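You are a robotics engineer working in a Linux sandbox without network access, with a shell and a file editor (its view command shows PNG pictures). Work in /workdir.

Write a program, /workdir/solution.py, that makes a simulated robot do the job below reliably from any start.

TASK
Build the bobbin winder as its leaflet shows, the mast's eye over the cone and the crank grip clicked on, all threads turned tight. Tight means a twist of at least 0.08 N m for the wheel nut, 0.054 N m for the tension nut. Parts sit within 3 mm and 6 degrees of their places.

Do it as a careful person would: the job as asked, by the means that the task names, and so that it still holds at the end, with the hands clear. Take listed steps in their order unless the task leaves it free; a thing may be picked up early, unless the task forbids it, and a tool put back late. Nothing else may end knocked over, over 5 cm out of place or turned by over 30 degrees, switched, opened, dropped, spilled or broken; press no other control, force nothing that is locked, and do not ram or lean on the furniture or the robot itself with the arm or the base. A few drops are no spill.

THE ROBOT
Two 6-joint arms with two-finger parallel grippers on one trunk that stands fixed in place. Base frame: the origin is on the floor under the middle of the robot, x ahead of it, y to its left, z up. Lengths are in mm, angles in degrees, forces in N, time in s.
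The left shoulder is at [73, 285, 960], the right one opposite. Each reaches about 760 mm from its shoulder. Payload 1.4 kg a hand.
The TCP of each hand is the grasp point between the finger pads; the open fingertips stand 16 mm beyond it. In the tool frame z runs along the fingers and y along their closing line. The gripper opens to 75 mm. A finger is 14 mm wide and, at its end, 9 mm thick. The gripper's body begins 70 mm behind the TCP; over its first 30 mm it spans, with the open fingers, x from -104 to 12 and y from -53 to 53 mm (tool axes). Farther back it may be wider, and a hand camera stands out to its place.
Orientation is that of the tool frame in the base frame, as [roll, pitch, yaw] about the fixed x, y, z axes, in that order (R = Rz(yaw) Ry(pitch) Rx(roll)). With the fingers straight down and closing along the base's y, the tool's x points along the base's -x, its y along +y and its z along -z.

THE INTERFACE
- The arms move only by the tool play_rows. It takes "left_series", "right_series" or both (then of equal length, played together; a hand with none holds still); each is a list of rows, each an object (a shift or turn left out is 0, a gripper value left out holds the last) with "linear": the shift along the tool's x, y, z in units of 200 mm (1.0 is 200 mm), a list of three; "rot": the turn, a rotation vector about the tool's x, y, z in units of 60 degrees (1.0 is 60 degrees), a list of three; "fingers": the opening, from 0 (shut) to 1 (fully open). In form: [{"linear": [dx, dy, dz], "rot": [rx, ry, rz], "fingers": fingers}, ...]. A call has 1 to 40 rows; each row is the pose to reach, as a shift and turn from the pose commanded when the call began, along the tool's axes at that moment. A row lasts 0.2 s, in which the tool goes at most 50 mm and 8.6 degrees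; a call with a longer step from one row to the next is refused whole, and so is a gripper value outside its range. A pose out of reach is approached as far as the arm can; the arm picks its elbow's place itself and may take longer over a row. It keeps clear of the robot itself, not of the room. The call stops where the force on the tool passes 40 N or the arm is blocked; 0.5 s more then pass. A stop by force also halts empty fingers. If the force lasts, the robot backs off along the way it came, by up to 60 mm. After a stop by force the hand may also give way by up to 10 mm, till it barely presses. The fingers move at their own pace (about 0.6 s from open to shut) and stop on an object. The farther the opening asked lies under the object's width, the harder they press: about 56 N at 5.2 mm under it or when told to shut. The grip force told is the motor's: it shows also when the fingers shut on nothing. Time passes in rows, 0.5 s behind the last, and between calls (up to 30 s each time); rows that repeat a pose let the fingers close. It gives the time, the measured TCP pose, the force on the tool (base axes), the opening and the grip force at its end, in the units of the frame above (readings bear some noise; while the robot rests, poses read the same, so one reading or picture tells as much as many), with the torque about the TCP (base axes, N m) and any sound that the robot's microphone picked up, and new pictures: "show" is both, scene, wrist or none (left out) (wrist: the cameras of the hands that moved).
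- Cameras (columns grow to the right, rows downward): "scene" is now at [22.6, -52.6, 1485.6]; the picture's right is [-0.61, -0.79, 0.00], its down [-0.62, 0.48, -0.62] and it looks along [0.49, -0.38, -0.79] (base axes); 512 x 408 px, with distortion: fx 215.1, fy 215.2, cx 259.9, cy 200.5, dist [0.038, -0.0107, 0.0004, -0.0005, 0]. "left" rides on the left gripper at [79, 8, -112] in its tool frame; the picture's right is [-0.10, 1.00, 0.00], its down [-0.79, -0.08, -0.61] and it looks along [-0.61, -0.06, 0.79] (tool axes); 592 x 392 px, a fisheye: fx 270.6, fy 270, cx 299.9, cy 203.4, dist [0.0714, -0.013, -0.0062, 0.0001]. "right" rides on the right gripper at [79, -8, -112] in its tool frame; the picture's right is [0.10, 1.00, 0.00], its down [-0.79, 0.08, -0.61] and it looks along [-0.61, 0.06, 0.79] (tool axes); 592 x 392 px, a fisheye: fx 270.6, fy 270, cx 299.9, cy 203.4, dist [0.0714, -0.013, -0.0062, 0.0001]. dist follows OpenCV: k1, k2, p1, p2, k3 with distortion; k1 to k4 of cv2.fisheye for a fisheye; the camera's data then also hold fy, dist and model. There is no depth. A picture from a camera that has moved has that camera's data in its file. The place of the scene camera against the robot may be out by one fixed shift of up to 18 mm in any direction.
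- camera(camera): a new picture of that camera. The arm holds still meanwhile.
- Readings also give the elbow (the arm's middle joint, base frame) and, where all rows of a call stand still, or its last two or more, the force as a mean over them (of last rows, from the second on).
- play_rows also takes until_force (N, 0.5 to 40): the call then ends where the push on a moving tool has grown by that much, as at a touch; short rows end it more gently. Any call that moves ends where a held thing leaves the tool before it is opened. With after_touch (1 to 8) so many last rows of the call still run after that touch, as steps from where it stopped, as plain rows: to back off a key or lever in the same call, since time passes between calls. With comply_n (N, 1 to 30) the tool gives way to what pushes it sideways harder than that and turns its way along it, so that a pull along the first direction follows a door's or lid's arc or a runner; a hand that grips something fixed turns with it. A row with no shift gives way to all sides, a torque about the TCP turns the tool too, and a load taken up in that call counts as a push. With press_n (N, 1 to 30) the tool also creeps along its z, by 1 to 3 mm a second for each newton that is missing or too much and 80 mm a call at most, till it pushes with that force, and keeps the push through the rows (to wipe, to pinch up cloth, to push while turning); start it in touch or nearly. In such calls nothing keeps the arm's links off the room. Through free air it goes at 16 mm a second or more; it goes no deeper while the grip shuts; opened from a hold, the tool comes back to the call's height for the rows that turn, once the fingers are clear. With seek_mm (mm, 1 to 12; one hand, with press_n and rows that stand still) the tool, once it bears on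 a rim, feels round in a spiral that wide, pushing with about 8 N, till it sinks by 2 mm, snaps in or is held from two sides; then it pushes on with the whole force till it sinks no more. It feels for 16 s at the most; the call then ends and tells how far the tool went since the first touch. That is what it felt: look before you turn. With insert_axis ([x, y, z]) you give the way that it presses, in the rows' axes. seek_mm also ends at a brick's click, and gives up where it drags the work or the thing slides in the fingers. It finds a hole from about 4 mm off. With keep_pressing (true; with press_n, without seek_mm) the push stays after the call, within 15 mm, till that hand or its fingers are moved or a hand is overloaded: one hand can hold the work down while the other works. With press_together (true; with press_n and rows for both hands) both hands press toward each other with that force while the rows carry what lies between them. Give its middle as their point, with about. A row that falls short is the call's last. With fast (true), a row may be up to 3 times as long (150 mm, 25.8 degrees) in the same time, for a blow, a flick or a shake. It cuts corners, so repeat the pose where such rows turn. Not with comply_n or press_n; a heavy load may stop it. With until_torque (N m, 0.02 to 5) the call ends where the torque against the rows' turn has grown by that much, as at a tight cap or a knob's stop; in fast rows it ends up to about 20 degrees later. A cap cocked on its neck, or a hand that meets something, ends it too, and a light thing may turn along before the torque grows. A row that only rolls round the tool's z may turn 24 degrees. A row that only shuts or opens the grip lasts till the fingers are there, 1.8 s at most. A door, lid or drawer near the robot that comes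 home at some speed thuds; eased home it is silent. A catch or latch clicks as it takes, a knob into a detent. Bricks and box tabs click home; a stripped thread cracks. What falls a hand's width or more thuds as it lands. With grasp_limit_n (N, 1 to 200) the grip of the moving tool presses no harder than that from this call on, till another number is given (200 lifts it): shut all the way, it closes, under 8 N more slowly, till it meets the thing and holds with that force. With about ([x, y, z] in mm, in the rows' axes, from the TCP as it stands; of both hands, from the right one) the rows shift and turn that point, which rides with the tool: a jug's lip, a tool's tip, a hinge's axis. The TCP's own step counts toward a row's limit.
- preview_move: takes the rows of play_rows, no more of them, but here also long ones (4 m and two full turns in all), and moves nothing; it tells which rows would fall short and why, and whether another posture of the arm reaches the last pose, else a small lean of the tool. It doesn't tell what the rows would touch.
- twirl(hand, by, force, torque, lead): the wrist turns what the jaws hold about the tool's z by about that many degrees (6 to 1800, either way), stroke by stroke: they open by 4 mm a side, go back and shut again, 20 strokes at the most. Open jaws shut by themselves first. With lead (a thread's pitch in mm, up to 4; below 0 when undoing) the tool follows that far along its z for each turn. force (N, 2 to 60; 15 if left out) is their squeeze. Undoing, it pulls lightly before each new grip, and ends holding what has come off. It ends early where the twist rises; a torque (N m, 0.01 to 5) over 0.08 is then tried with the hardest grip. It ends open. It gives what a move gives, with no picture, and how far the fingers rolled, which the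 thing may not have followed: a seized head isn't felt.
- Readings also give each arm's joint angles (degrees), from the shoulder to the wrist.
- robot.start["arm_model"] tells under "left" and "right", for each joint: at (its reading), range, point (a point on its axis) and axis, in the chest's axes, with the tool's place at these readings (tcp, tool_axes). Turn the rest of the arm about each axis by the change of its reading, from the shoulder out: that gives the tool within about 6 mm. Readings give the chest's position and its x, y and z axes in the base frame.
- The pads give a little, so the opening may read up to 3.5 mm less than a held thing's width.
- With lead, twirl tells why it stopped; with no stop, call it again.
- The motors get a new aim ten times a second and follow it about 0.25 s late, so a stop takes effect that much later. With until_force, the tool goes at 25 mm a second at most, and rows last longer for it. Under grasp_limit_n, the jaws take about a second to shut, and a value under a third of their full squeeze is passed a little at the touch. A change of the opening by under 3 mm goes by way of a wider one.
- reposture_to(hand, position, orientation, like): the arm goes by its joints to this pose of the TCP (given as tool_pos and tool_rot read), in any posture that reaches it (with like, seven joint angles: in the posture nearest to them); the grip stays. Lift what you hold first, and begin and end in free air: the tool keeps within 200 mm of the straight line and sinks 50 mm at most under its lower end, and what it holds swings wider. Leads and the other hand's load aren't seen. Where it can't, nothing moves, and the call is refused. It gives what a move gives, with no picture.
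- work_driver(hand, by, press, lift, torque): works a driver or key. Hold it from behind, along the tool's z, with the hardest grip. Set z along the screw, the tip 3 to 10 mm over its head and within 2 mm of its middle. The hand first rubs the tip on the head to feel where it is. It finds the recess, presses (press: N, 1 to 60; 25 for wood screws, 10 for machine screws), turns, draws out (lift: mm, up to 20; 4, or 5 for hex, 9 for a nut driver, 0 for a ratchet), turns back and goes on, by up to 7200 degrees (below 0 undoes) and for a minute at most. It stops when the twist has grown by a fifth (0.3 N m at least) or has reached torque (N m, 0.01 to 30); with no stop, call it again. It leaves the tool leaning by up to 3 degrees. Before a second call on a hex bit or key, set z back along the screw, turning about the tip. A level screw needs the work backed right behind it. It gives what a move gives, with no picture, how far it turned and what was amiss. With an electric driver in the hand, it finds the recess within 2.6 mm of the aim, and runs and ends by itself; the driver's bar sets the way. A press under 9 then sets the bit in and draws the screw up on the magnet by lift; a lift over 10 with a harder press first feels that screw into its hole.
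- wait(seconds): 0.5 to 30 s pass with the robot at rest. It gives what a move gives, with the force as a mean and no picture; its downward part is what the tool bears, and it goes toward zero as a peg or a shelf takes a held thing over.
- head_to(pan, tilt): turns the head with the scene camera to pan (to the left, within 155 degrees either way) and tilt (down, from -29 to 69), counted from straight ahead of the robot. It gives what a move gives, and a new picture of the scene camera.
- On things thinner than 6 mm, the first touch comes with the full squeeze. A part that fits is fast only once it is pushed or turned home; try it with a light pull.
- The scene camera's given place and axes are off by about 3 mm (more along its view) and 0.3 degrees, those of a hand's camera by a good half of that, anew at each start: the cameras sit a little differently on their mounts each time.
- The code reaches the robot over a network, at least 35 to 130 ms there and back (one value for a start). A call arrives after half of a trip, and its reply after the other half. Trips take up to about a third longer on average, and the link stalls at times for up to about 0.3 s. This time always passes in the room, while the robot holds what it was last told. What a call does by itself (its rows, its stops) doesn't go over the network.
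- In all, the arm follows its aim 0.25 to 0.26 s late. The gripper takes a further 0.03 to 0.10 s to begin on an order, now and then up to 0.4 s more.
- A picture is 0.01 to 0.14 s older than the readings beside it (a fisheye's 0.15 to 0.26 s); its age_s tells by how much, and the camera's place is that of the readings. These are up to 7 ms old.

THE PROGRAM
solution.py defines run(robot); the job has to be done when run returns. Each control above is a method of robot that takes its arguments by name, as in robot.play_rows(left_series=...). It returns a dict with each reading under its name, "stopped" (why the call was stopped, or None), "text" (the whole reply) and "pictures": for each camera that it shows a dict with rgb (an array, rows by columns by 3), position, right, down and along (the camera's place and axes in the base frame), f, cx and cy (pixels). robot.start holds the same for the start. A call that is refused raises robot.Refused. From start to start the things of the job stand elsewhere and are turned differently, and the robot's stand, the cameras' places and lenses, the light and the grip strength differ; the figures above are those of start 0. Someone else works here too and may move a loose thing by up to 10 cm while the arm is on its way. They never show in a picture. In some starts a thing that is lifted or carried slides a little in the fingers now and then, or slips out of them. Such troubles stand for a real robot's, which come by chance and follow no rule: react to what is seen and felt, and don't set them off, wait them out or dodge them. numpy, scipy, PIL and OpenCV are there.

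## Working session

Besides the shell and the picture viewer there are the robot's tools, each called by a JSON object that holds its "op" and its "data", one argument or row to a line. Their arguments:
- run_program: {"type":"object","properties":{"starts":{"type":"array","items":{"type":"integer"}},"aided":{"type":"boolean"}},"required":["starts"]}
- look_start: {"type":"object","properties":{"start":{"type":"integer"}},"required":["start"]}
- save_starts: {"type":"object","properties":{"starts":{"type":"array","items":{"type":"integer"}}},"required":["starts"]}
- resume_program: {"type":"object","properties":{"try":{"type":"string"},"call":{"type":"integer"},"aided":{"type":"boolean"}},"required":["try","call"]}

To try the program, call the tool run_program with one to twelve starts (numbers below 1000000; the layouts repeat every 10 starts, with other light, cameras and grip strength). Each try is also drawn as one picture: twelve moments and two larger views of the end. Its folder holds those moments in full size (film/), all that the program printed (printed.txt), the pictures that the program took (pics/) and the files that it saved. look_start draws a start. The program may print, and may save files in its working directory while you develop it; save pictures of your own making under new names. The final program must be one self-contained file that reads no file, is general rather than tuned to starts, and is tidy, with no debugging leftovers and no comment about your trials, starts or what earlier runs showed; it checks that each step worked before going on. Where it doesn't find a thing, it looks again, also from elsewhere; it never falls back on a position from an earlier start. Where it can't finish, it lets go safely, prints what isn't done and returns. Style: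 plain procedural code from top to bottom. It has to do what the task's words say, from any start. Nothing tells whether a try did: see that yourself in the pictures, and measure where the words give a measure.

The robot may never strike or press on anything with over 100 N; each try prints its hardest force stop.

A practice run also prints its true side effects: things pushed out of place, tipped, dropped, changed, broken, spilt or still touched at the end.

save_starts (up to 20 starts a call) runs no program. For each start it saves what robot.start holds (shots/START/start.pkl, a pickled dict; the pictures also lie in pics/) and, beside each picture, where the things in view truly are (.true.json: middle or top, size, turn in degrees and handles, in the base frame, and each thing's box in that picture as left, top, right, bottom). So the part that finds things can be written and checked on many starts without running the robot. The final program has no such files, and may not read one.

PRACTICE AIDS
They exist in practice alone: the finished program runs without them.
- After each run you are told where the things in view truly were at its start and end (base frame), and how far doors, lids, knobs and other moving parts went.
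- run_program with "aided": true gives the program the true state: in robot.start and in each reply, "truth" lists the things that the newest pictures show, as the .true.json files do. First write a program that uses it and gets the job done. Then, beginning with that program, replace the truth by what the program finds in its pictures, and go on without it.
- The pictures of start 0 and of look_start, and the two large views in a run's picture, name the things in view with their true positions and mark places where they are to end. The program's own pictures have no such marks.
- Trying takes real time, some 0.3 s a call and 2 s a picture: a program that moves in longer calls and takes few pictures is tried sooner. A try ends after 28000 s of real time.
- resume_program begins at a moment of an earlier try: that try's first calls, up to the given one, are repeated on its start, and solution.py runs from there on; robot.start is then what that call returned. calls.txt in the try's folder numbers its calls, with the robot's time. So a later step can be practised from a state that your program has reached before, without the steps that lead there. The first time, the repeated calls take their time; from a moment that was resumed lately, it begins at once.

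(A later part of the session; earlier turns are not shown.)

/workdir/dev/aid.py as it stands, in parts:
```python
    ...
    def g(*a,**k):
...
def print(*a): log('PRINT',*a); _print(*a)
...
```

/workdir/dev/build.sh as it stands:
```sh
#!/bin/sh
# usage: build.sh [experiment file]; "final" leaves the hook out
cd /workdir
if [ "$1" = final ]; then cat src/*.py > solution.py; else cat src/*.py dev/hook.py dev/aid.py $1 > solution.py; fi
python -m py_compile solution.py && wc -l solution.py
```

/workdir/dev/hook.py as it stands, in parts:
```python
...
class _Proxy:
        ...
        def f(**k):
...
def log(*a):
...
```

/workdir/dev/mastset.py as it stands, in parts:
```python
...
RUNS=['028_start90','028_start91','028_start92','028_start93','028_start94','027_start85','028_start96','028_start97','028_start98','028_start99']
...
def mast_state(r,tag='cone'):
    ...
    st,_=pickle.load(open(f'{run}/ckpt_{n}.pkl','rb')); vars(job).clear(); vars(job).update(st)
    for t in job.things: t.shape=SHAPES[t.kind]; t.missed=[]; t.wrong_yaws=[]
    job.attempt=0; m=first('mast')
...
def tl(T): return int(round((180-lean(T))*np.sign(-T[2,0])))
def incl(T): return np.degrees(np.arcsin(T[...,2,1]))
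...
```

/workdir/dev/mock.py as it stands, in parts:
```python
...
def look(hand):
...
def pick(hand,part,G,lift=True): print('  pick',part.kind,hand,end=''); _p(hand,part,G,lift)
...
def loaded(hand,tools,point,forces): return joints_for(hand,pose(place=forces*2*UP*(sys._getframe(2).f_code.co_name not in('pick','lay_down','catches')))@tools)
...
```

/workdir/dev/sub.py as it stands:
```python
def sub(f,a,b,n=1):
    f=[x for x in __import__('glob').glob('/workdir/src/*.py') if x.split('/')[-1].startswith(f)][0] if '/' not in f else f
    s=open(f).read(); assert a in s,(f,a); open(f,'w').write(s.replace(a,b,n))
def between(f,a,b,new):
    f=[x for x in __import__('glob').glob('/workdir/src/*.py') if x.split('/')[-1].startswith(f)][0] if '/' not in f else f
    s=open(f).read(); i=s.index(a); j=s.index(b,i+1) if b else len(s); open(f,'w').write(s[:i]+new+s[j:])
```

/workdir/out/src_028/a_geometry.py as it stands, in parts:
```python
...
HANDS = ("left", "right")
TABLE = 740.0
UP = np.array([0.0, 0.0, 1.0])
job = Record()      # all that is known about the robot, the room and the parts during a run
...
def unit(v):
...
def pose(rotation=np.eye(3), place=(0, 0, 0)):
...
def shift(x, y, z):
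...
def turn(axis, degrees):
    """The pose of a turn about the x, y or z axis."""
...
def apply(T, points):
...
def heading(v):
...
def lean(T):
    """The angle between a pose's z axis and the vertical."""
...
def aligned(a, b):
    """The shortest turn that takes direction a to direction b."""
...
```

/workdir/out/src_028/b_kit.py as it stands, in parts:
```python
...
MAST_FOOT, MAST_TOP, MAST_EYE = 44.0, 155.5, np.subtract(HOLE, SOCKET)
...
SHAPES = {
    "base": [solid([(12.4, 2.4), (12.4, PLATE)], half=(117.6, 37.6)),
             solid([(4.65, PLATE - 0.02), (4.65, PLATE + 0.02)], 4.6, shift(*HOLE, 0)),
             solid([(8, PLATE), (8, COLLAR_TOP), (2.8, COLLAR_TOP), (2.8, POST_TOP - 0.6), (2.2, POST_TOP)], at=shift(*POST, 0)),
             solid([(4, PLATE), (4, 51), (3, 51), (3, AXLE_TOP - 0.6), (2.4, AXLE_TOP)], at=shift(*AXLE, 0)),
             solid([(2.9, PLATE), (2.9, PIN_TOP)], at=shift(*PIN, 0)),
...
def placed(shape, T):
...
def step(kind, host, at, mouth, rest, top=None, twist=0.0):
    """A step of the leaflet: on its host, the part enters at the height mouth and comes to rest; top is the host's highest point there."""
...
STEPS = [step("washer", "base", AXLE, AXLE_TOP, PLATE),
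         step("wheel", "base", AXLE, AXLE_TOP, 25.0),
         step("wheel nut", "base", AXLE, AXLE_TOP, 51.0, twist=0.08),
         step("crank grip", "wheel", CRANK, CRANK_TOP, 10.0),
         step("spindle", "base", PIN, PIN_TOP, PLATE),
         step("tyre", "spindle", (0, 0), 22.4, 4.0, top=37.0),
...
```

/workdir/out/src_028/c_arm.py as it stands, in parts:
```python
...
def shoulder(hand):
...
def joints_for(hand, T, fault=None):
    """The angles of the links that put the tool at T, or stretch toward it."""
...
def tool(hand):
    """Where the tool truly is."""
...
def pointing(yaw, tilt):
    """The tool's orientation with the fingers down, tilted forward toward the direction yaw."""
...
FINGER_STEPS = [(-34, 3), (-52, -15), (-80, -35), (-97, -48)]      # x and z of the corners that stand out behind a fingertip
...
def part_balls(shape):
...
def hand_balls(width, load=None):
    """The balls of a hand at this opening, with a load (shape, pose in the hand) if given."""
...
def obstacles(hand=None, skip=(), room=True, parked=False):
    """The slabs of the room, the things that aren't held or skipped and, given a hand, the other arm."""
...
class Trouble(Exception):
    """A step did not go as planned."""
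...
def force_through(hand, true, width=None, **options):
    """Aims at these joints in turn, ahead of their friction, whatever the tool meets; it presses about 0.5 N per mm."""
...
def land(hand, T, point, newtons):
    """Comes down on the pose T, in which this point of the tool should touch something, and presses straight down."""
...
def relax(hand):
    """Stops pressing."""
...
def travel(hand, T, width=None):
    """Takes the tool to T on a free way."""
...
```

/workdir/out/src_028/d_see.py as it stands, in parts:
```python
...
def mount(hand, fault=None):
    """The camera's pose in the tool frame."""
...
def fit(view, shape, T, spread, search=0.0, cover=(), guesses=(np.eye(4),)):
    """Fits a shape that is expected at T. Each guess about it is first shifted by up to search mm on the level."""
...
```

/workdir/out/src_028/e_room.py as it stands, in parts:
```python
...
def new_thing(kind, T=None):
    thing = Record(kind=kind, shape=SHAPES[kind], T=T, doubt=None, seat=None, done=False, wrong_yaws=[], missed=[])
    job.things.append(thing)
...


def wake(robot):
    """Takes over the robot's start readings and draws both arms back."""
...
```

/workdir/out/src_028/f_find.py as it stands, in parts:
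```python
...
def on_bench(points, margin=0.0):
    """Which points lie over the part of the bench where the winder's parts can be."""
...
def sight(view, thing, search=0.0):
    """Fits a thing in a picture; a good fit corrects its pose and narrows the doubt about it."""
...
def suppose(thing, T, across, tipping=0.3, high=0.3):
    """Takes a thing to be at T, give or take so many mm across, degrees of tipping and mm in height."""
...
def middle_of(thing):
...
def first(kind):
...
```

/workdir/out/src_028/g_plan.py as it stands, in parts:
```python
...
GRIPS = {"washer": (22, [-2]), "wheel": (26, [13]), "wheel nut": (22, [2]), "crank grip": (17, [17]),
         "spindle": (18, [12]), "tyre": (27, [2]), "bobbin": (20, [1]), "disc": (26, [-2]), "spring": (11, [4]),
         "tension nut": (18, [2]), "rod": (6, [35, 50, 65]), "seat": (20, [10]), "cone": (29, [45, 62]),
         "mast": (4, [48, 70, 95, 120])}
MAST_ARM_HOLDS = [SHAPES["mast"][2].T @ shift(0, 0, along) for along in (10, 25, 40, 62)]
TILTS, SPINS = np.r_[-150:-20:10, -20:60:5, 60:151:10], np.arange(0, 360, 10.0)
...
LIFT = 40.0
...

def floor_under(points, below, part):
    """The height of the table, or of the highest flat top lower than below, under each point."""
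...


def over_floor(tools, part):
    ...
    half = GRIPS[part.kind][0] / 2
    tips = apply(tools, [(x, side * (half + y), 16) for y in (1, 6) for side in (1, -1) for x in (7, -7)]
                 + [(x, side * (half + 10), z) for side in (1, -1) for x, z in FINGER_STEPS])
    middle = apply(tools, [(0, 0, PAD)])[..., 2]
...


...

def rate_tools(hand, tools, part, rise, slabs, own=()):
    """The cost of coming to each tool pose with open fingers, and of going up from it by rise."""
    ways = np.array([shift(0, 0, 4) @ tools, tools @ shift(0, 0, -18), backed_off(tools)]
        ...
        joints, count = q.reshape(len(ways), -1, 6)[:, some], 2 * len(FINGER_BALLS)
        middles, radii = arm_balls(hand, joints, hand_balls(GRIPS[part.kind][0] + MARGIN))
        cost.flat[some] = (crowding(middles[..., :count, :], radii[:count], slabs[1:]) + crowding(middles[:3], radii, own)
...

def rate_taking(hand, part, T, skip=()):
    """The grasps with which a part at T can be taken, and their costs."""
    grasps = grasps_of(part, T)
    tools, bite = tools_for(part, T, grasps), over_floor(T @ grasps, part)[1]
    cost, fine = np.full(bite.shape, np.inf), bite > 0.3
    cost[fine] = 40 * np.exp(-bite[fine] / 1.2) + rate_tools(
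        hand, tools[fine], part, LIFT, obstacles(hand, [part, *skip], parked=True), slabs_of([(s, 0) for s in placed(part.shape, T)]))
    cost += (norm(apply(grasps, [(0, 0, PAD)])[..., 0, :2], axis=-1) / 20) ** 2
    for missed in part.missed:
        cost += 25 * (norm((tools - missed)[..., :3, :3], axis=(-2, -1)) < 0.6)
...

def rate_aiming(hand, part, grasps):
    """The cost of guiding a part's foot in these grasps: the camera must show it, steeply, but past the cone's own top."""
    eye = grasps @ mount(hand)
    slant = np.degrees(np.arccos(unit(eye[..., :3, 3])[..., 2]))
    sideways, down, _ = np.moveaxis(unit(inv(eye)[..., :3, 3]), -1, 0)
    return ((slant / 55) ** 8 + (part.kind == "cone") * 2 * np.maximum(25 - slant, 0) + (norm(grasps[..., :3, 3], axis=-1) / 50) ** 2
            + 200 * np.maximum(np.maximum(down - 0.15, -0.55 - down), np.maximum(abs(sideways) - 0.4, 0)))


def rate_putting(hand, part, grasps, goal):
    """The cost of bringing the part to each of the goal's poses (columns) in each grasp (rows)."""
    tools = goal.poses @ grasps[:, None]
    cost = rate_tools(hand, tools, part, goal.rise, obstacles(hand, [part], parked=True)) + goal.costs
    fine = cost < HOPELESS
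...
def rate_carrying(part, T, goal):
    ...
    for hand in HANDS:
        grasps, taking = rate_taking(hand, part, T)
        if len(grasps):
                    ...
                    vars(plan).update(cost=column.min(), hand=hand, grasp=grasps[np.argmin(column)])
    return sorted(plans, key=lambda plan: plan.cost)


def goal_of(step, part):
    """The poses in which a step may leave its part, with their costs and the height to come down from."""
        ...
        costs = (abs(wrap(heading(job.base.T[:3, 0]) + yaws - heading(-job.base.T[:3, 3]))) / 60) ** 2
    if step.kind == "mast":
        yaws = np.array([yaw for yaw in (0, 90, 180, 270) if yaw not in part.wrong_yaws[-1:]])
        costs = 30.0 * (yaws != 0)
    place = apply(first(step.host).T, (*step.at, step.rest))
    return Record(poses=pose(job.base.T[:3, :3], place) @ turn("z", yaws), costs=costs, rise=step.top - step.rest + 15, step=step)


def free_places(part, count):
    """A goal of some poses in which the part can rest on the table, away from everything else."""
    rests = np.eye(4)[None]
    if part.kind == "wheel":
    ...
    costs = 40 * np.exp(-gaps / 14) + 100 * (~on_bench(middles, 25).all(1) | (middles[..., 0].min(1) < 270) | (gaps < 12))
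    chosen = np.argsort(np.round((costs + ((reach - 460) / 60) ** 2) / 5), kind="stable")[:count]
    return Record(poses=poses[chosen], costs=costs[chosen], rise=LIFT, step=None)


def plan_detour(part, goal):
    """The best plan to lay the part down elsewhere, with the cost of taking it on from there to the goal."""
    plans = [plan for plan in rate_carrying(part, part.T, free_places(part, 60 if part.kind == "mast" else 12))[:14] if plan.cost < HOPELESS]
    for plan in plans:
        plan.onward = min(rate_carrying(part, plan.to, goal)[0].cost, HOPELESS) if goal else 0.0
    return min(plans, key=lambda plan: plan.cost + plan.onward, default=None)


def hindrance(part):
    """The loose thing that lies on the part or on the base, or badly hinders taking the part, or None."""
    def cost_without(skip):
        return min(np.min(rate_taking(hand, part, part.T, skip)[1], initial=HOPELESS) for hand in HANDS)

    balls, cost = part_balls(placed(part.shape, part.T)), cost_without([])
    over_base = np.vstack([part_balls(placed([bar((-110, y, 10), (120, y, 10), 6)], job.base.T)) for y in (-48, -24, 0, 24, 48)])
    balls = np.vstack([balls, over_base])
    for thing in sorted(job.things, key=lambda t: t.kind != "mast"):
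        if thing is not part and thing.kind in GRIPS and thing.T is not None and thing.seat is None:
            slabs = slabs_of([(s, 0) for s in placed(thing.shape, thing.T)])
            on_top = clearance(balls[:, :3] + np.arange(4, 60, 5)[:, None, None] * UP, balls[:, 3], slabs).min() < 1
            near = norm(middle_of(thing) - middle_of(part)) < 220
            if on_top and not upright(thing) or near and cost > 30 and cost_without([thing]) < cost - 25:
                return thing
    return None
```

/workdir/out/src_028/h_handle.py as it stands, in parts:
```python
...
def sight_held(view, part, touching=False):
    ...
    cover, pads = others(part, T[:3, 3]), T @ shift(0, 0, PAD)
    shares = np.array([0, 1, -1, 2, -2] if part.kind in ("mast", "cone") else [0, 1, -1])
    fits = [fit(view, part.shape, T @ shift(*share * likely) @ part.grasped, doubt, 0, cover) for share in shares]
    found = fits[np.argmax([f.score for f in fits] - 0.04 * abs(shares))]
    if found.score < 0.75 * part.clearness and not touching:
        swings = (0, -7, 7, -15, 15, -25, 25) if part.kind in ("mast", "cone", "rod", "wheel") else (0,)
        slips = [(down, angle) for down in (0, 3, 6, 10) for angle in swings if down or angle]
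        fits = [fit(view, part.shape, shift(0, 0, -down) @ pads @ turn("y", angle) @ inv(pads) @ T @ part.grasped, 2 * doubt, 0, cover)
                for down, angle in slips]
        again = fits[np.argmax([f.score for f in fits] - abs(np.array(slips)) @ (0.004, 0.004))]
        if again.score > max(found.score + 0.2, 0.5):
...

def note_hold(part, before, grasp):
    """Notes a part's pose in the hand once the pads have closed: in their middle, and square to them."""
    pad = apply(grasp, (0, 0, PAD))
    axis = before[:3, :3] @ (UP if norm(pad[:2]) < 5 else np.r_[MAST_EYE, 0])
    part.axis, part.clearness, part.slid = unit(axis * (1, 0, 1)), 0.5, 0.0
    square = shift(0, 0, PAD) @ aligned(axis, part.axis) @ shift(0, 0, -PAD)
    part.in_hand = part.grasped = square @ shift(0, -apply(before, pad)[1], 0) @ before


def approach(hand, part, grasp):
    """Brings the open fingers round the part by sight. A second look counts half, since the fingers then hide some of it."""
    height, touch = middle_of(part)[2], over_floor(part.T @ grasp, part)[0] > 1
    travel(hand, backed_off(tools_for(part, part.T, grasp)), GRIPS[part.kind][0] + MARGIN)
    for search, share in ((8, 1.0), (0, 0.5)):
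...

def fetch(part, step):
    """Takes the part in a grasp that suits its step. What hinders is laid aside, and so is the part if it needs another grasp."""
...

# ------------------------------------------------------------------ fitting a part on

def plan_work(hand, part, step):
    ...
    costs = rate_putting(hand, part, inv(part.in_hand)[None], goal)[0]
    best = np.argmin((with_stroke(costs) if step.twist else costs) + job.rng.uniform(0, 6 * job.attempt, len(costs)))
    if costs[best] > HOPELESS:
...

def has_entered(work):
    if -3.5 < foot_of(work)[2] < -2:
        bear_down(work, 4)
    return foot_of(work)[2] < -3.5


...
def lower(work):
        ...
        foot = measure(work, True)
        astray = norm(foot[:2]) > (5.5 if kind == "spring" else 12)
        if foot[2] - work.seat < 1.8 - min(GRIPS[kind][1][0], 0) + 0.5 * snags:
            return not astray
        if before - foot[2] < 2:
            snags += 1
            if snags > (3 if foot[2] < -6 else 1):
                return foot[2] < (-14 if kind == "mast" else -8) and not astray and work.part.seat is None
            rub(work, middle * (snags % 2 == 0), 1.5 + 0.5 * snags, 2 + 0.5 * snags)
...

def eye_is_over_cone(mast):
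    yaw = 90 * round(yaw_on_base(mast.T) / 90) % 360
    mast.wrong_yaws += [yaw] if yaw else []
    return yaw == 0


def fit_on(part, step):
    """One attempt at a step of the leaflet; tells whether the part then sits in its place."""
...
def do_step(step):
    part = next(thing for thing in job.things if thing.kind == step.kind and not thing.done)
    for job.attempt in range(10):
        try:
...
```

```bash
cd /workdir; python - <<'E'
exec(open('dev/sub.py').read())
sub('g','''    tips = apply(tools, [(x, side * (half + y), 16) for y in (1, 6) for side in (1, -1) for x in (7, -7)]
                 + [(x, side * (half + 10), z) for side in (1, -1) for x, z in FINGER_STEPS])''','''    tips = apply(tools, [(x, side * (half + y), 16) for y in (1, 5 + MARGIN / 2) for side in (1, -1) for x in (7, -7)]
                 + [(x, side * (half + 8 + MARGIN / 2), z) for side in (1, -1) for x, z in FINGER_STEPS])''')
sub('g','''def rate_tools(hand, tools, part, rise, slabs, own=()):
    """The cost of coming to each tool pose with open fingers, and of going up from it by rise."""''','''def opening(part):
    return GRIPS[part.kind][0] + MARGIN


def rate_tools(hand, tools, width, rise, slabs, own=()):
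    """The cost of coming to each tool pose at this opening, and of going up from it by rise."""''')
sub('g','hand_balls(GRIPS[part.kind][0] + MARGIN))','hand_balls(width))')
sub('g','hand, tools[fine], part, LIFT, obstacles','hand, tools[fine], opening(part), LIFT, obstacles')
sub('g','rate_tools(hand, tools, part, goal.rise,','rate_tools(hand, tools, opening(part), goal.rise,')
sub('h','grasp)), GRIPS[part.kind][0] + MARGIN)','grasp)), opening(part))')
sub('g','''    cost += (norm(apply(grasps, [(0, 0, PAD)])[..., 0, :2], axis=-1) / 20) ** 2
''','''    cost += (off_axis(grasps) / 20) ** 2 + 60 * (off_axis(grasps) > 60) * (1 - grasps[..., 2, 1] ** 2)
''')
sub('g','''def floor_under(''','''def off_axis(grasps):
    return norm(apply(grasps, [(0, 0, PAD)])[..., 0, :2], axis=-1)


def floor_under(''')
between('g','def rate_aiming','def rate_putting','''def rate_aiming(hand, part, grasps):
    """The cost of guiding a part's foot in these grasps: the camera must show it, steeply, but past the fingers and the cone's own top."""
    eye = grasps @ mount(hand)
    slant = np.degrees(np.arccos(unit(eye[..., :3, 3])[..., 2]))
    sideways, down, _ = np.moveaxis(unit(inv(eye)[..., :3, 3]), -1, 0)
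    lowest = -0.15 if part.kind == "mast" else 0.15
    return ((slant / 55) ** 8 + (part.kind == "cone") * 2 * np.maximum(25 - slant, 0) + (norm(grasps[..., :3, 3], axis=-1) / 50) ** 2
            + (off_axis(grasps) / 3) ** 2 + 200 * np.maximum(np.maximum(down - lowest, -0.55 - down), np.maximum(abs(sideways) - 0.4, 0)))


''')
sub('g','''    return sorted(plans, key=lambda plan: plan.cost)


def goal_of''','''    return plans


def cheapest(plans):
    return min(plans, key=lambda plan: plan.cost, default=Record(cost=np.inf))


def rate_turning(mast, goal):
    """For each way round that the mast can stand in its socket, the cost of lifting it out and in again until it stands right."""
    moves = np.array([[plan.cost + 20 for plan in rate_carrying(mast, T, goal)] for T in goal.poses])
    costs = np.array([0, 150, 150, 150.0])
    for _ in range(3):
        costs = np.minimum(costs, (moves + costs).min(1))
    return costs


def goal_of''')
between('g','''    if step.kind == "mast":
        yaws = np.array([yaw''','def free_places','''    if step.kind == "mast":
        yaws = np.arange(0, 360, 90.0)
    place = apply(first(step.host).T, (*step.at, step.rest))
    goal = Record(poses=pose(job.base.T[:3, :3], place) @ turn("z", yaws), costs=costs, rise=step.top - step.rest + 15, step=step)
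    if step.kind == "mast":
        goal.costs = part.turning = rate_turning(part, goal) if part.turning is None else part.turning
    return goal


''')
sub('g','''    chosen = np.argsort(np.round((costs + ((reach - 460) / 60) ** 2) / 5), kind="stable")[:count]
    return Record(poses=poses[chosen], costs=costs[chosen], rise=LIFT, step=None)''','''    chosen = np.argsort(np.round((costs + ((reach - 460) / 60) ** 2) / 5), kind="stable")[:count]
    raised = (part.kind == "mast") * (apply(poses[chosen], [(*MAST_EYE, MAST_TOP)])[:, 0, 2] > TABLE + 20)
    return Record(poses=poses[chosen], costs=costs[chosen] + 30 * raised, rise=LIFT, step=None)''')
between('g','def plan_detour','def hindrance','''def plan_detour(part, goal):
    """The best plan to lay the part down elsewhere; with a goal, its cost includes that of taking the part on from there."""
    plans = sorted(rate_carrying(part, part.T, free_places(part, 60 if part.kind == "mast" else 12)), key=lambda plan: plan.cost)
    plans = [plan for plan in plans[:14] if plan.cost < HOPELESS]
    for plan in plans:
        plan.first_leg = plan.cost
        plan.cost += min(cheapest(rate_carrying(part, plan.to, goal)).cost, HOPELESS) if goal else 0.0
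    return cheapest(plans)


def plan_drag(part):
    """The best plan to set the shut fingertips on a flat part, and to draw it over the table to a handier place."""
    spots = (apply(part.T, [(0, 0, 8), (0, 0, 22), (0, 0, 36)]) + 4.5 * UP if part.kind == "mast"
             else apply(part.T, [(0, 0, part.shape[0].z[-1])]))
    balls, ways = part_balls(placed(part.shape, part.T)), 80 * turn("z", np.arange(0, 360, 20))[:, :3, 0]
    swept = balls[:, :3] + np.linspace(0.3, 1.1, 4)[:, None, None, None] * ways[:, None]
    ends = spots.mean(0) + ways
    costs = (crowding(swept, balls[:, 3], obstacles(skip=[part])[1:]) + 200 * ~on_bench(ends, 40)
             + np.min([norm(ends - shoulder(hand), axis=1) for hand in HANDS], 0) / 4
             + 40 * np.exp(-(apply(inv(job.bench), ends)[:, 1] + job.wall) / 60))
    way, plans = ways[np.argmin(costs)], []
    yaw, tilt, roll = (a.ravel() for a in np.meshgrid(range(-60, 61, 15), [0, 15, 30, 40, 45, 50, 55], range(-90, 91, 30)))
    for hand in HANDS:
        turns = pointing(heading(spots[0] - shoulder(hand)) + yaw, tilt) @ turn("z", roll)
        corners = apply(turns, [(x, y, 16) for x in (7, -7) for y in (5, -5)])
        weights = np.exp(corners[..., 2:].min(1, keepdims=True) - corners[..., 2:])
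        tools = pose(place=spots[:, None] - 0.03 * way - (weights * corners).sum(1) / weights.sum(1)) @ turns
        slabs = obstacles(hand, [part], parked=True)
        cost = rate_tools(hand, tools, 0, 10, slabs) + rate_tools(hand, shift(*way) @ tools, 0, 10, slabs)
        plans.append(Record(cost=cost.min(), hand=hand, way=way, tool=tools.reshape(-1, 4, 4)[np.argmin(cost)]))
    return cheapest(plans)


''')
sub('e','done=False, wrong_yaws=[], missed=[])','done=False, turning=None, missed=[])')
between('h','def fetch(part, step):','# ------------------------------------------------------------------ fitting a part on','''def drag(part, plan):
    hand, before = plan.hand, part.T
    travel(hand, backed_off(plan.tool), 0)
    suppose(part, before, 4, 1, 2)
    sight(look(hand), part, 8)
    T = shift(*(middle_of(part) - middle_of(Record(**{**vars(part), "T": before})))) @ plan.tool
    land(hand, T, 16 * UP, 3)
    force_through(hand, loaded(hand, pose(place=np.linspace(0, 1, 14)[:, None] * plan.way) @ tool(hand), 16 * UP, -3 * UP))
    part.T = shift(*plan.way) @ part.T
    relax(hand)
    back_away(hand)


def fetch(part, step):
    """Takes the part in a grasp that suits its step. What hinders is laid aside, and so is the part if it needs another grasp."""
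    for moves in range(6):
        goal = goal_of(step, part)
        if part.seat is None:
            nearest = cheapest(rate_carrying(part, part.T, goal) if part.T is not None else [])
            inspect(part, [nearest.hand] if nearest.cost < HOPELESS else HANDS)
        else:
            suppose(part, part.T, 2, 0.5, 1)
        hinders = hindrance(part)
        if hinders:
            inspect(hinders)
            detour = plan_detour(hinders, None)
            if detour.cost < HOPELESS:
                move_aside(hinders, detour)
                continue
        plan = cheapest(rate_carrying(part, part.T, goal))
        detour = plan_detour(part, goal) if plan.cost > 40 and part.seat is None else cheapest([])
        if detour.cost + 10 + 8 * moves < plan.cost:
            move_aside(part, detour)
        elif plan.cost < HOPELESS:
            pick(plan.hand, part, plan.grasp, part.seat is None or part.kind == "mast")
            return plan.hand
        else:
            break
    raise Trouble(f"no hand can bring the {part.kind} to its place")


''')
between('h','def eye_is_over_cone','def fit_on','''def eye_is_over_cone(mast):
    return abs(yaw_on_base(mast.T)) < 45


''')
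E
sed -i 's/t.wrong_yaws=\[\]/t.turning=None/' dev/mastset.py
cat > dev/t6.py <<'E'
exec(open('/workdir/dev/mastset.py').read().split("if __name__")[0])
def desc(p,T): return f"{p.hand[0]}{p.cost:.0f} t{tl(T@p.grasp)}/{tl(p.to@p.grasp)} i{incl(T@p.grasp):.0f} @{apply(p.grasp,(0,0,PAD)).round(0)} yaw{yaw_on_base(p.to):.0f}" if p.cost<1e4 else 'inf'
for r in RUNS:
    m=mast_state(r); t0=time.time(); goal=goal_of(STEPS[-1],m); t1=time.time(); p=cheapest(rate_carrying(m,m.T,goal)); d=plan_detour(m,goal); t2=time.time(); g=plan_drag(m)
    print(r[-2:],goal.costs.round(0),'| direct',desc(p,m.T),'| detour',desc(d,m.T),'then',desc(cheapest(rate_carrying(m,d.to,goal)),d.to) if d.cost<1e4 else '','| drag',g.hand,round(g.cost) if g.cost<1e4 else 'inf',g.way.round(0),'lean',180-lean(g.tool).round(0),joints_for(g.hand,g.tool).round(0),f'{t1-t0:.0f} {t2-t1:.0f} {time.time()-t2:.0f}s',flush=True)
E
python dev/t6.py
```

```text
90 [ 0. 54. 91. 58.] | direct r112 t11/-82 i10 @[-14. -10. 156.] yaw0 | detour r25 t12/11 i0 @[  0.   0. 103.] yaw53 then r21 t-21/70 i-0 @[ 0.  0. 79.] yaw0 | drag right 0 [-80.   0.   0.] lean 30.0 [-24.  69.  49.  33.  -0.   0.] 7 16 1s
91 [ 0. 32. 66. 32.] | direct r38 t-21/70 i-0 @[ 0. -0. 79.] yaw0 | detour l26 t41/47 i0 @[-0.  0. 80.] yaw70 then r22 t-21/70 i-0 @[ 0.  0. 79.] yaw0 | drag right 0 [-75. -27.   0.] lean 30.0 [24. 57. 72. 21.  0. -0.] 10 35 3s
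92 [ 0. 31. 74. 30.] | direct l81 t52/-40 i-10 @[  0.   0. 105.] yaw-0 | detour r59 t21/21 i-0 @[ 0.  0. 79.] yaw-125 then r54 t-21/70 i-0 @[ 0.  0. 79.] yaw90 | drag right 0 [-75. -27.   0.] lean 45.0 [21. 55. 83. -3.  0. -1.] 11 18 2s
93 [ 0. 33. 65. 32.] | direct inf | detour r28 t39/39 i-0 @[ 0.  0. 58.] yaw-80 then r21 t-21/70 i-0 @[ 0.  0. 79.] yaw-0 | drag right 0 [-75.  27.   0.] lean 0.0 [-23.  39. 104.  37.  -0.  14.] 8 25 2s
94 [ 0. 38. 88. 77.] | direct r52 t-21/70 i-0 @[ 0. -0. 79.] yaw-0 | detour r59 t11/28 i0 @[ 0.  0. 78.] yaw102 then l54 t41/-50 i-0 @[  0.   0. 105.] yaw-0 | drag left 0 [-61.  51.   0.] lean 15.0 [-36.  54.  75.  36.  -0.   0.] 7 30 4s
85 [ 0. 32. 29. 32.] | direct inf | detour l170 t58/52 i-36 @[-58. -40. 156.] yaw38 then l58 t41/-50 i0 @[ -0.   0. 105.] yaw-0 | drag right 2054 [-75.  27.   0.] lean 55.0 [20. 87. 33.  6. 12. 98.] 13 13 4s
96 [ 0. 32. 32. 32.] | direct inf | detour inf then  | drag right 26 [-75.  27.   0.] lean 55.0 [ 21.  61.  85. -18. -18.  45.] 11 3 1s
97 [ 0. 31. 33. 32.] | direct r139 t-24/70 i-10 @[ 0.  0. 57.] yaw180 | detour r60 t18/19 i-0 @[  0.   0. 129.] yaw138 then r55 t-31/60 i-0 @[-0.  0. 58.] yaw180 | drag right 0 [-40.  69.   0.] lean 0.0 [-34.  37. 109.  35.  -1.   3.] 13 17 2s
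98 [ 0. 97. 77. 36.] | direct r82 t-34/57 i-34 @[-16. -11. 156.] yaw0 | detour r67 t10/10 i-0 @[-16. -11. 156.] yaw30 then r32 t-21/70 i-0 @[ 0. -0. 79.] yaw0 | drag right 0 [-75. -27.   0.] lean 40.0 [18. 65. 61. 14. -0. -1.] 13 47 5s
99 [ 0. 31. 74. 30.] | direct r371 t56/90 i-17 @[-39. -27. 156.] yaw-90 | detour r165 t52/55 i-8 @[-57. -40. 156.] yaw-100 then r99 t-21/70 i-0 @[ 0. -0. 79.] yaw180 | drag left inf [40. 69.  0.] lean 0.0 [-24.  88.  14.  79.  -0.  29.] 8 41 4s
```

```bash
cd /workdir; python - <<'E'
exec(open('dev/sub.py').read())
sub('g','''def rate_taking(hand, part, T, skip=()):
    """The grasps with which a part at T can be taken, and their costs."""
    grasps = grasps_of(part, T)
    tools, bite = tools_for(part, T, grasps), over_floor(T @ grasps, part)[1]
    cost, fine = np.full(bite.shape, np.inf), bite > 0.3
''','''def rate_taking(hand, part, T, skip=(), to_mount=False):
    """The grasps with which a part at T can be taken, and their costs."""
    grasps = grasps_of(part, T)
    if to_mount:
        grasps = grasps[rate_aiming(hand, part, grasps).min(1) < 50]
    lift, bite = over_floor(T @ grasps, part)
    tools, cost, fine = shift(0, 0, lift) @ T @ grasps, np.full(bite.shape, np.inf), bite > 0.3
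''')
sub('g','grasps, taking = rate_taking(hand, part, T)','grasps, taking = rate_taking(hand, part, T, to_mount=goal.step and part.kind == "mast")')
sub('g','plans[:14] if plan.cost < HOPELESS]','plans[:40] if plan.cost < min(plans[0].cost + 40, HOPELESS)]')
sub('g','60 if part.kind == "mast" else 12','100 if part.kind == "mast" else 12')
E
cat > dev/t7.py <<'E'
exec(open('/workdir/dev/mastset.py').read().split("if __name__")[0])
import cProfile
m=mast_state(RUNS[8]); goal=goal_of(STEPS[-1],m)
cProfile.run('d=plan_detour(m,goal)','/tmp/p'); import pstats; pstats.Stats('/tmp/p').sort_stats('cumtime').print_stats(14)
print(d.cost,d.first_leg)
E
python dev/t7.py | cut -c1-150
```

```text
Mon Dec 21 23:21:42 2026    /tmp/p

         2409549 function calls (2409547 primitive calls) in 19.648 seconds

   Ordered by: cumulative time
   List reduced from 211 to 14 due to restriction <14>

   ncalls  tottime  percall  cumtime  percall filename:lineno(function)
        1    0.000    0.000   19.648   19.648 {built-in method builtins.exec}
        1    0.000    0.000   19.648   19.648 <string>:1(<module>)
        1    0.002    0.002   19.648   19.648 /workdir/src/g_plan.py:207(plan_detour)
       35    0.004    0.000   18.646    0.533 /workdir/src/g_plan.py:143(rate_carrying)
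      463    7.915    0.017   12.615    0.027 /workdir/src/c_arm.py:168(clearance)
      124    0.052    0.000   12.380    0.100 /workdir/src/g_plan.py:72(rate_tools)
      363    0.035    0.000   11.375    0.031 /workdir/src/g_plan.py:63(crowding)
       70    0.112    0.002   10.408    0.149 /workdir/src/g_plan.py:94(rate_taking)
       54    0.018    0.000    8.231    0.152 /workdir/src/g_plan.py:125(rate_putting)
    11081    3.019    0.000    3.088    0.000 /workdir/src/a_geometry.py:59(apply)
       70    0.029    0.000    2.760    0.039 /workdir/src/g_plan.py:43(over_floor)
       70    0.535    0.008    2.468    0.035 /workdir/src/g_plan.py:31(floor_under)
    57690    1.556    0.000    1.556    0.000 {method 'reduce' of 'numpy.ufunc' objects}
      224    0.074    0.000    1.495    0.007 /workdir/src/c_arm.py:154(obstacles)


51.4936179225121 28.018641445161478
```

```bash
cd /workdir; python - <<'E'
exec(open('dev/sub.py').read())
between('h','def note_hold','def approach','''def note_hold(part, before, grasp):
    """Notes a part's pose in the hand once the pads have closed: in their middle, and square to them."""
    pad = apply(grasp, (0, 0, PAD))
    axis = before[:3, :3] @ (UP if off_axis(grasp) < 5 else np.r_[MAST_EYE, 0])
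    part.axis, part.clearness, part.slid = unit(axis * (1, 0, 1)), 0.5, 0.0
    square = aligned(axis, part.axis)
    if off_axis(grasp) > EYE_HOLD:
        square = aligned(before[:3, 2], np.sign(before[1, 2]) * np.array([0, 1.0, 0]))
    part.in_hand = part.grasped = shift(0, 0, PAD) @ square @ shift(0, -apply(before, pad)[1], -PAD) @ before


''')
sub('g','60 * (off_axis(grasps) > 60)','60 * (off_axis(grasps) > EYE_HOLD)')
sub('g','MAST_ARM_HOLDS = [SHAPES["mast"][2].T @ shift(0, 0, along) for along in (10, 25, 40, 62)]','''EYE_HOLD = 60.0     # farther than this from the mast's stem, the fingers hold its flat eye
MAST_ARM_HOLDS = [SHAPES["mast"][2].T @ shift(0, 0, along) for along in (10, 25, 40, EYE_HOLD + 2)]''')
between('h','    shares = np.array([0, 1, -1, 2, -2]','    if found.score < 0.75','''    starts = np.array([(share, side) for share in ((0, 1, -1, 2, -2) if part.kind in ("mast", "cone") else (0, 1, -1))
                       for side in ((0, 1.5, -1.5) if part.kind == "mast" else (0,))])
    fits = [fit(view, part.shape, T @ shift(*share * likely + (0, side, 0)) @ part.grasped, doubt, 0, cover) for share, side in starts]
    found = fits[np.argmax([f.score for f in fits] - abs(starts) @ (0.04, 0.02))]
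''')
sub('h','for down in (0, 3, 6, 10) for angle in swings if down or angle]','for down in (0, 3, 6, 10) for angle in swings]')
sub('h','@ (0.004, 0.004))]','@ (0.004, 0.006))]')
sub('h','''def has_entered(work):
    if -3.5 < foot_of(work)[2] < -2:
        bear_down(work, 4)
    return foot_of(work)[2] < -3.5
''','''def is_astray(work):
    foot = foot_of(work)
    return norm(foot[:2]) > {"spring": 5.5, "mast": 8}.get(work.part.kind, 12) or foot[2] < work.seat - 7


def has_entered(work):
    if -3.5 < foot_of(work)[2] < -2:
        bear_down(work, 4)
    return foot_of(work)[2] < -3.5 and not (work.part.kind == "mast" and is_astray(work))
''')
sub('h','''        astray = norm(foot[:2]) > (5.5 if kind == "spring" else 12)
        if foot[2] - work.seat < 1.8 - min(GRIPS[kind][1][0], 0) + 0.5 * snags:
            return not astray
''','''        if foot[2] - work.seat < 1.8 - min(GRIPS[kind][1][0], 0) + 0.5 * snags:
            return not is_astray(work)
''')
sub('h','and not astray and work.part.seat is None','and not is_astray(work) and work.part.seat is None')
sub('h','job.rng.uniform(0, 6 * job.attempt, len(costs)))','job.rng.uniform(0, 6 * job.attempt * (part.kind != "mast"), len(costs)))')
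sub('h','for job.attempt in range(10):','for job.attempt in range(14):')
E
grep -h -B1 "lowered True" runs/02[678]_*/log.txt | grep touch | python -c "
import sys,re,numpy as np
z=[list(map(float,re.search(r'touch \[(.*?)\]',l)[1].split())) for l in sys.stdin]
z=np.array(z); print(len(z), np.percentile(np.hypot(z[:,0],z[:,1]),[50,90,97,100]))"
cat > dev/x_drag.py <<'E'
def main(robot):
    wake(robot); get_ready()
    for kind in KINDS:
        part=first(kind)
        for k in range(1):
          try:
            inspect(part); p=plan_drag(part); log('DRAG',kind,p.hand,p.cost,p.way,'lean',180-lean(p.tool),joints_for(p.hand,p.tool),part.T[:3,3])
            if p.cost<300:
                drag(part,p); inspect(part); log('  now',part.T[:3,3])
          except Trouble as t: log('TROUBLE',t); recover()
    for st in STEPS[11:]: do_step(st)
KINDS=('mast','tyre','tension nut','wheel nut','bobbin')
E
dev/build.sh dev/x_drag.py
```

```text
209 [ 1.02956301  2.36346237  3.8827499  10.96357606]
2587 solution.py
```

{"op": "run_program", "data": {
  "starts": [106,105],
  "aided": true
}}

```text
start 106: the program ran to its end; ended at 1050 s after 511 calls; force stops 0; side effects: none; picture: runs/029_start106/film.png
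truly, at the start (base frame, mm): winder base middle [432.0, 217.0, 772.0], turned -50.0 degrees; thrust washer middle [252.0, 123.0, 755.0], turned -81.0 degrees; drive wheel middle [531.0, -44.0, 753.0], turned 117.0 degrees; winder spindle middle [371.0, -124.0, 758.0], turned -7.0 degrees; rubber tyre middle [249.0, 266.0, 744.0], turned -25.0 degrees; plastic bobbin middle [344.0, -71.0, 746.0], turned 146.0 degrees; tension disc middle [262.0, 64.0, 755.0], turned -81.0 degrees; tension disc middle [271.0, 5.0, 755.0], turned -81.0 degrees; tension spring middle [433.0, -165.0, 748.0], turned 29.0 degrees; cone rod middle [584.0, 90.0, 788.0], turned -46.0 degrees; cone seat middle [701.0, -28.0, 754.0], turned -160.0 degrees; winding cone middle [534.0, -212.0, 788.0], turned 8.0 degrees; thread mast middle [680.0, -105.0, 750.0], turned -49.0 degrees; wheel nut middle [438.0, 75.0, 745.0], turned -21.0 degrees; crank grip middle [366.0, 145.0, 757.0], turned 0.0 degrees; tension nut middle [411.0, -38.0, 745.0], turned -139.0 degrees
truly, at the end (base frame, mm): winder base middle [432.0, 217.0, 772.0], turned -50.0 degrees; thrust washer middle [252.0, 123.0, 755.0], turned -81.0 degrees; drive wheel middle [531.0, -44.0, 753.0], turned 117.0 degrees; winder spindle middle [371.0, -124.0, 758.0], turned -7.0 degrees; rubber tyre middle [249.0, 266.0, 744.0], turned -25.0 degrees; plastic bobbin middle [283.0, -51.0, 746.0], turned 149.0 degrees; tension disc middle [262.0, 64.0, 755.0], turned -81.0 degrees; tension disc middle [271.0, 5.0, 755.0], turned -81.0 degrees; tension spring middle [433.0, -165.0, 748.0], turned 29.0 degrees; cone seat middle [367.0, 287.0, 774.0], turned -116.0 degrees; winding cone middle [366.0, 286.0, 812.0], turned 83.0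 degrees; thread mast middle [680.0, -104.0, 748.0], turned -51.0 degrees; wheel nut middle [373.0, 99.0, 745.0], turned -20.0 degrees; crank grip middle [366.0, 145.0, 757.0], turned 0.0 degrees; tension nut middle [394.0, -38.0, 745.0], turned -138.0 degrees; rod block middle [600.0, 73.0, 751.0], turned -46.0 degrees
Trying the mast again: no hand can bring the mast to its place
Trying the mast again: no hand can bring the mast to its place
Trying the mast again: no hand can bring the mast to its place
Trying the mast again: no hand can bring the mast to its place
Trying the mast again: no hand can bring the mast to its place
Trying the mast again: no hand can bring the mast to its place
Trying the mast again: no hand can bring the mast to its place
Trying the mast again: no hand can bring the mast to its place
Trying the mast again: no hand can bring the mast to its place
Trying the mast again: no hand can bring the mast to its place
Trying the mast again: no hand can bring the mast to its place
Trying the mast again: no hand can bring the mast to its place
Trying the mast again: no hand can bring the mast to its place
Trying the mast again: no hand can bring the mast to its place
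globals().get('main') or _run)(p)
         ~~~~~~~~~~~~~~~~~~~~~~~~~~~~~~~^^^
  File "solution.py", line 2586, in main
    for st in STEPS[11:]: do_step(st)
                          ~~~~~~~^^^^
  File "solution.py", line 2516, in g
    r=f(*a,**k)
  File "solution.py", line 2416, in do_step
    raise Trouble(f"the {step.kind} could not be fitted")
<run_path>.Trouble: the mast could not be fitted

start 105: the program ran to its end; ended at 716 s after 342 calls; force stops 0; side effects: none; picture: runs/029_start105/film.png
truly, at the start (base frame, mm): winder base middle [486.0, 178.0, 772.0], turned -45.0 degrees; thrust washer middle [280.0, 213.0, 755.0], turned -74.0 degrees; drive wheel middle [529.0, -59.0, 753.0], turned -41.0 degrees; winder spindle middle [549.0, 242.0, 758.0], turned -138.0 degrees; rubber tyre middle [686.0, -59.0, 744.0], turned -55.0 degrees; plastic bobbin middle [629.0, -114.0, 746.0], turned 37.0 degrees; tension disc middle [297.0, 156.0, 755.0], turned -74.0 degrees; tension disc middle [314.0, 98.0, 755.0], turned -74.0 degrees; tension spring middle [470.0, 10.0, 748.0], turned -104.0 degrees; cone rod middle [652.0, 85.0, 788.0], turned -30.0 degrees; cone seat middle [257.0, 35.0, 754.0], turned 22.0 degrees; winding cone middle [518.0, -224.0, 788.0], turned -180.0 degrees; thread mast middle [716.0, 6.0, 759.0], turned -5.0 degrees; wheel nut middle [377.0, 33.0, 745.0], turned 78.0 degrees; crank grip middle [333.0, -16.0, 757.0], turned -59.0 degrees; tension nut middle [506.0, 44.0, 745.0], turned -64.0 degrees
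truly, at the end (base frame, mm): winder base middle [486.0, 178.0, 772.0], turned -45.0 degrees; thrust washer middle [280.0, 213.0, 755.0], turned -74.0 degrees; drive wheel middle [529.0, -59.0, 753.0], turned -41.0 degrees; winder spindle middle [549.0, 242.0, 758.0], turned -138.0 degrees; rubber tyre middle [630.0, -62.0, 744.0], turned -70.0 degrees; plastic bobbin middle [555.0, -135.0, 746.0], turned 51.0 degrees; tension disc middle [297.0, 156.0, 755.0], turned -74.0 degrees; tension disc middle [314.0, 98.0, 755.0], turned -74.0 degrees; tension spring middle [470.0, 10.0, 748.0], turned -104.0 degrees; cone seat middle [416.0, 242.0, 774.0], turned 64.0 degrees; winding cone middle [416.0, 242.0, 812.0], turned -138.0 degrees; thread mast middle [445.0, 237.0, 824.0], turned -45.0 degrees; wheel nut middle [368.0, 96.0, 745.0], turned 79.0 degrees; crank grip middle [333.0, -16.0, 757.0], turned -59.0 degrees; tension nut middle [501.0, 46.0, 745.0], turned -66.0 degrees; disc board middle [297.0, 156.0, 746.0], turned -74.0 degrees
```

```bash
cd /workdir; ls; ls src dev | head -100; wc -l src/*; grep -E "DRAG|now|TROUBLE" runs/029_start10*/log.txt | cut -c1-220 | head -60
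```

```text
__pycache__
dev
out
pics
runs
shots
solution.py
src
start0
dev:
__pycache__
aid.py
aims.py
base0.py
bias.py
build.sh
cal1.py
cal2.py
cal3.py
cal4.py
calls.py
chain.py
closeups.py
common.py
conefit.py
conefit2.py
conefit3.py
cones.py
conetest.py
conetest2.py
conetest3.py
crop.py
crops.py
data.py
dimbase.py
dimfit.py
dims.py
dims2.py
dims3.py
dims4.py
exp1.py
exp10.py
exp11.py
exp2.py
exp3.py
exp4.py
exp5.py
exp6.py
exp7.py
exp8.py
exp9.py
findtest.py
fing.py
fing2.py
fing3.py
fits.py
fric.py
fric2.py
fric3.py
heldmast.py
hist.py
hook.py
joints.py
jplot.py
kin.py
l2.sh
l5.py
lag.py
layouts.py
leaf.py
lg.sh
lib0.py
maps.py
mastins.py
masts.py
mastset.py
masttest.py
mock.py
mont.py
moves.py
old_handle.py
parts0.py
picks.py
pickset.py
picktest.py
picktest2.py
picktest3.py
picktest4.py
pics.py
plantest.py
put.py
qs.py
reach.py
resid.py
resid2.py
rodtest.py
rodtest2.py
room0.py
seattest.py
seattest2.py
show5.py
show5b.py
showfit.py
showparts.py
showtag.py
slips.py
sub.py
t1.py
t6.py
    97 src/a_geometry.py
    81 src/b_kit.py
   432 src/c_arm.py
   338 src/d_see.py
   250 src/e_room.py
   294 src/f_find.py
   256 src/g_plan.py
   698 src/h_handle.py
  2446 total
runs/029_start105/log.txt:[85 192] DRAG mast left inf [-61.28  51.42   0.  ] lean 0.0 [-24.95  87.13  13.76  79.46  -0.23  28.51] [756.45 -54.42 744.26]
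runs/029_start105/log.txt:[90 209] DRAG tyre right 2.8 [-80.   0.   0.] lean 50.0 [26.48 76.65 46.11  7.06 -2.94 57.09] [696.93 -38.04 739.8 ]
runs/029_start105/log.txt:[108 246]   now [644.28 -42.8  739.96]
runs/029_start105/log.txt:[111 250] DRAG tension nut left 0.0 [-75.18  27.36   0.  ] lean 15.0 [-27.87  63.65  56.11  45.58  -0.24   0.04] [514.09  59.64 739.96]
runs/029_start105/log.txt:[131 292]   now [508.12  61.47 739.99]
runs/029_start105/log.txt:[134 295] DRAG wheel nut right 0.01 [-13.89  78.78   0.  ] lean 15.0 [46.4  51.5  78.04 35.09  0.27  0.16] [384.81  43.76 740.02]
runs/029_start105/log.txt:[154 339]   now [372.4  107.6  740.02]
runs/029_start105/log.txt:[159 351] DRAG bobbin right 0.22 [-75.18 -27.36   0.  ] lean 40.0 [ 23.93  67.19  55.19  19.05 -12.06  14.68] [642.1  -93.67 739.97]
runs/029_start105/log.txt:[169 370]   now [ 570.31 -118.37  741.29]
runs/029_start105/log.txt:[331 692]   TEXT stopped in row 10 (right hand): the arm was blocked; the commanded pose is now the measured one ['stops so far: 1', 'stopped in row 10 (right hand): the arm was blocked; the com
runs/029_start105/log.txt:[334 706]   TEXT stopped in row 10 (right hand): the arm was blocked; the commanded pose is now the measured one ['stops so far: 2', 'stopped in row 10 (right hand): the arm was blocked; the com
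runs/029_start106/log.txt:[98 240] DRAG mast right 434.79 [-75.18 -27.36   0.  ] lean 55.0 [ 23.78  75.32  49.01  19.92 -42.92  16.33] [ 647.02 -192.71  750.84]
runs/029_start106/log.txt:[103 258] DRAG tyre right 1642.16 [-75.18  27.36   0.  ] lean 55.0 [ 58.26  71.45  57.    13.35  45.21 -18.61] [250.01 263.18 739.98]
runs/029_start106/log.txt:[106 266] DRAG tension nut right 0.01 [-80.   0.   0.] lean 0.0 [35.94 59.71 64.82 55.78  1.45  0.08] [413.91 -42.57 739.98]
runs/029_start106/log.txt:[126 308]   now [396.47 -42.54 740.  ]
runs/029_start106/log.txt:[129 312] DRAG wheel nut left 0.0 [-75.18  27.36   0.  ] lean 15.0 [-31.01  47.51  88.1   30.26  -0.74   0.17] [439.86  71.5  740.03]
runs/029_start106/log.txt:[139 332]   now [373.42  96.15 739.71]
runs/029_start106/log.txt:[142 336] DRAG bobbin right 0.02 [-75.18  27.36   0.  ] lean 0.0 [37.73 43.65 95.07 41.53  1.46  0.19] [346.69 -76.62 740.  ]
runs/029_start106/log.txt:[160 370]   now [282.45 -55.81 740.  ]
```

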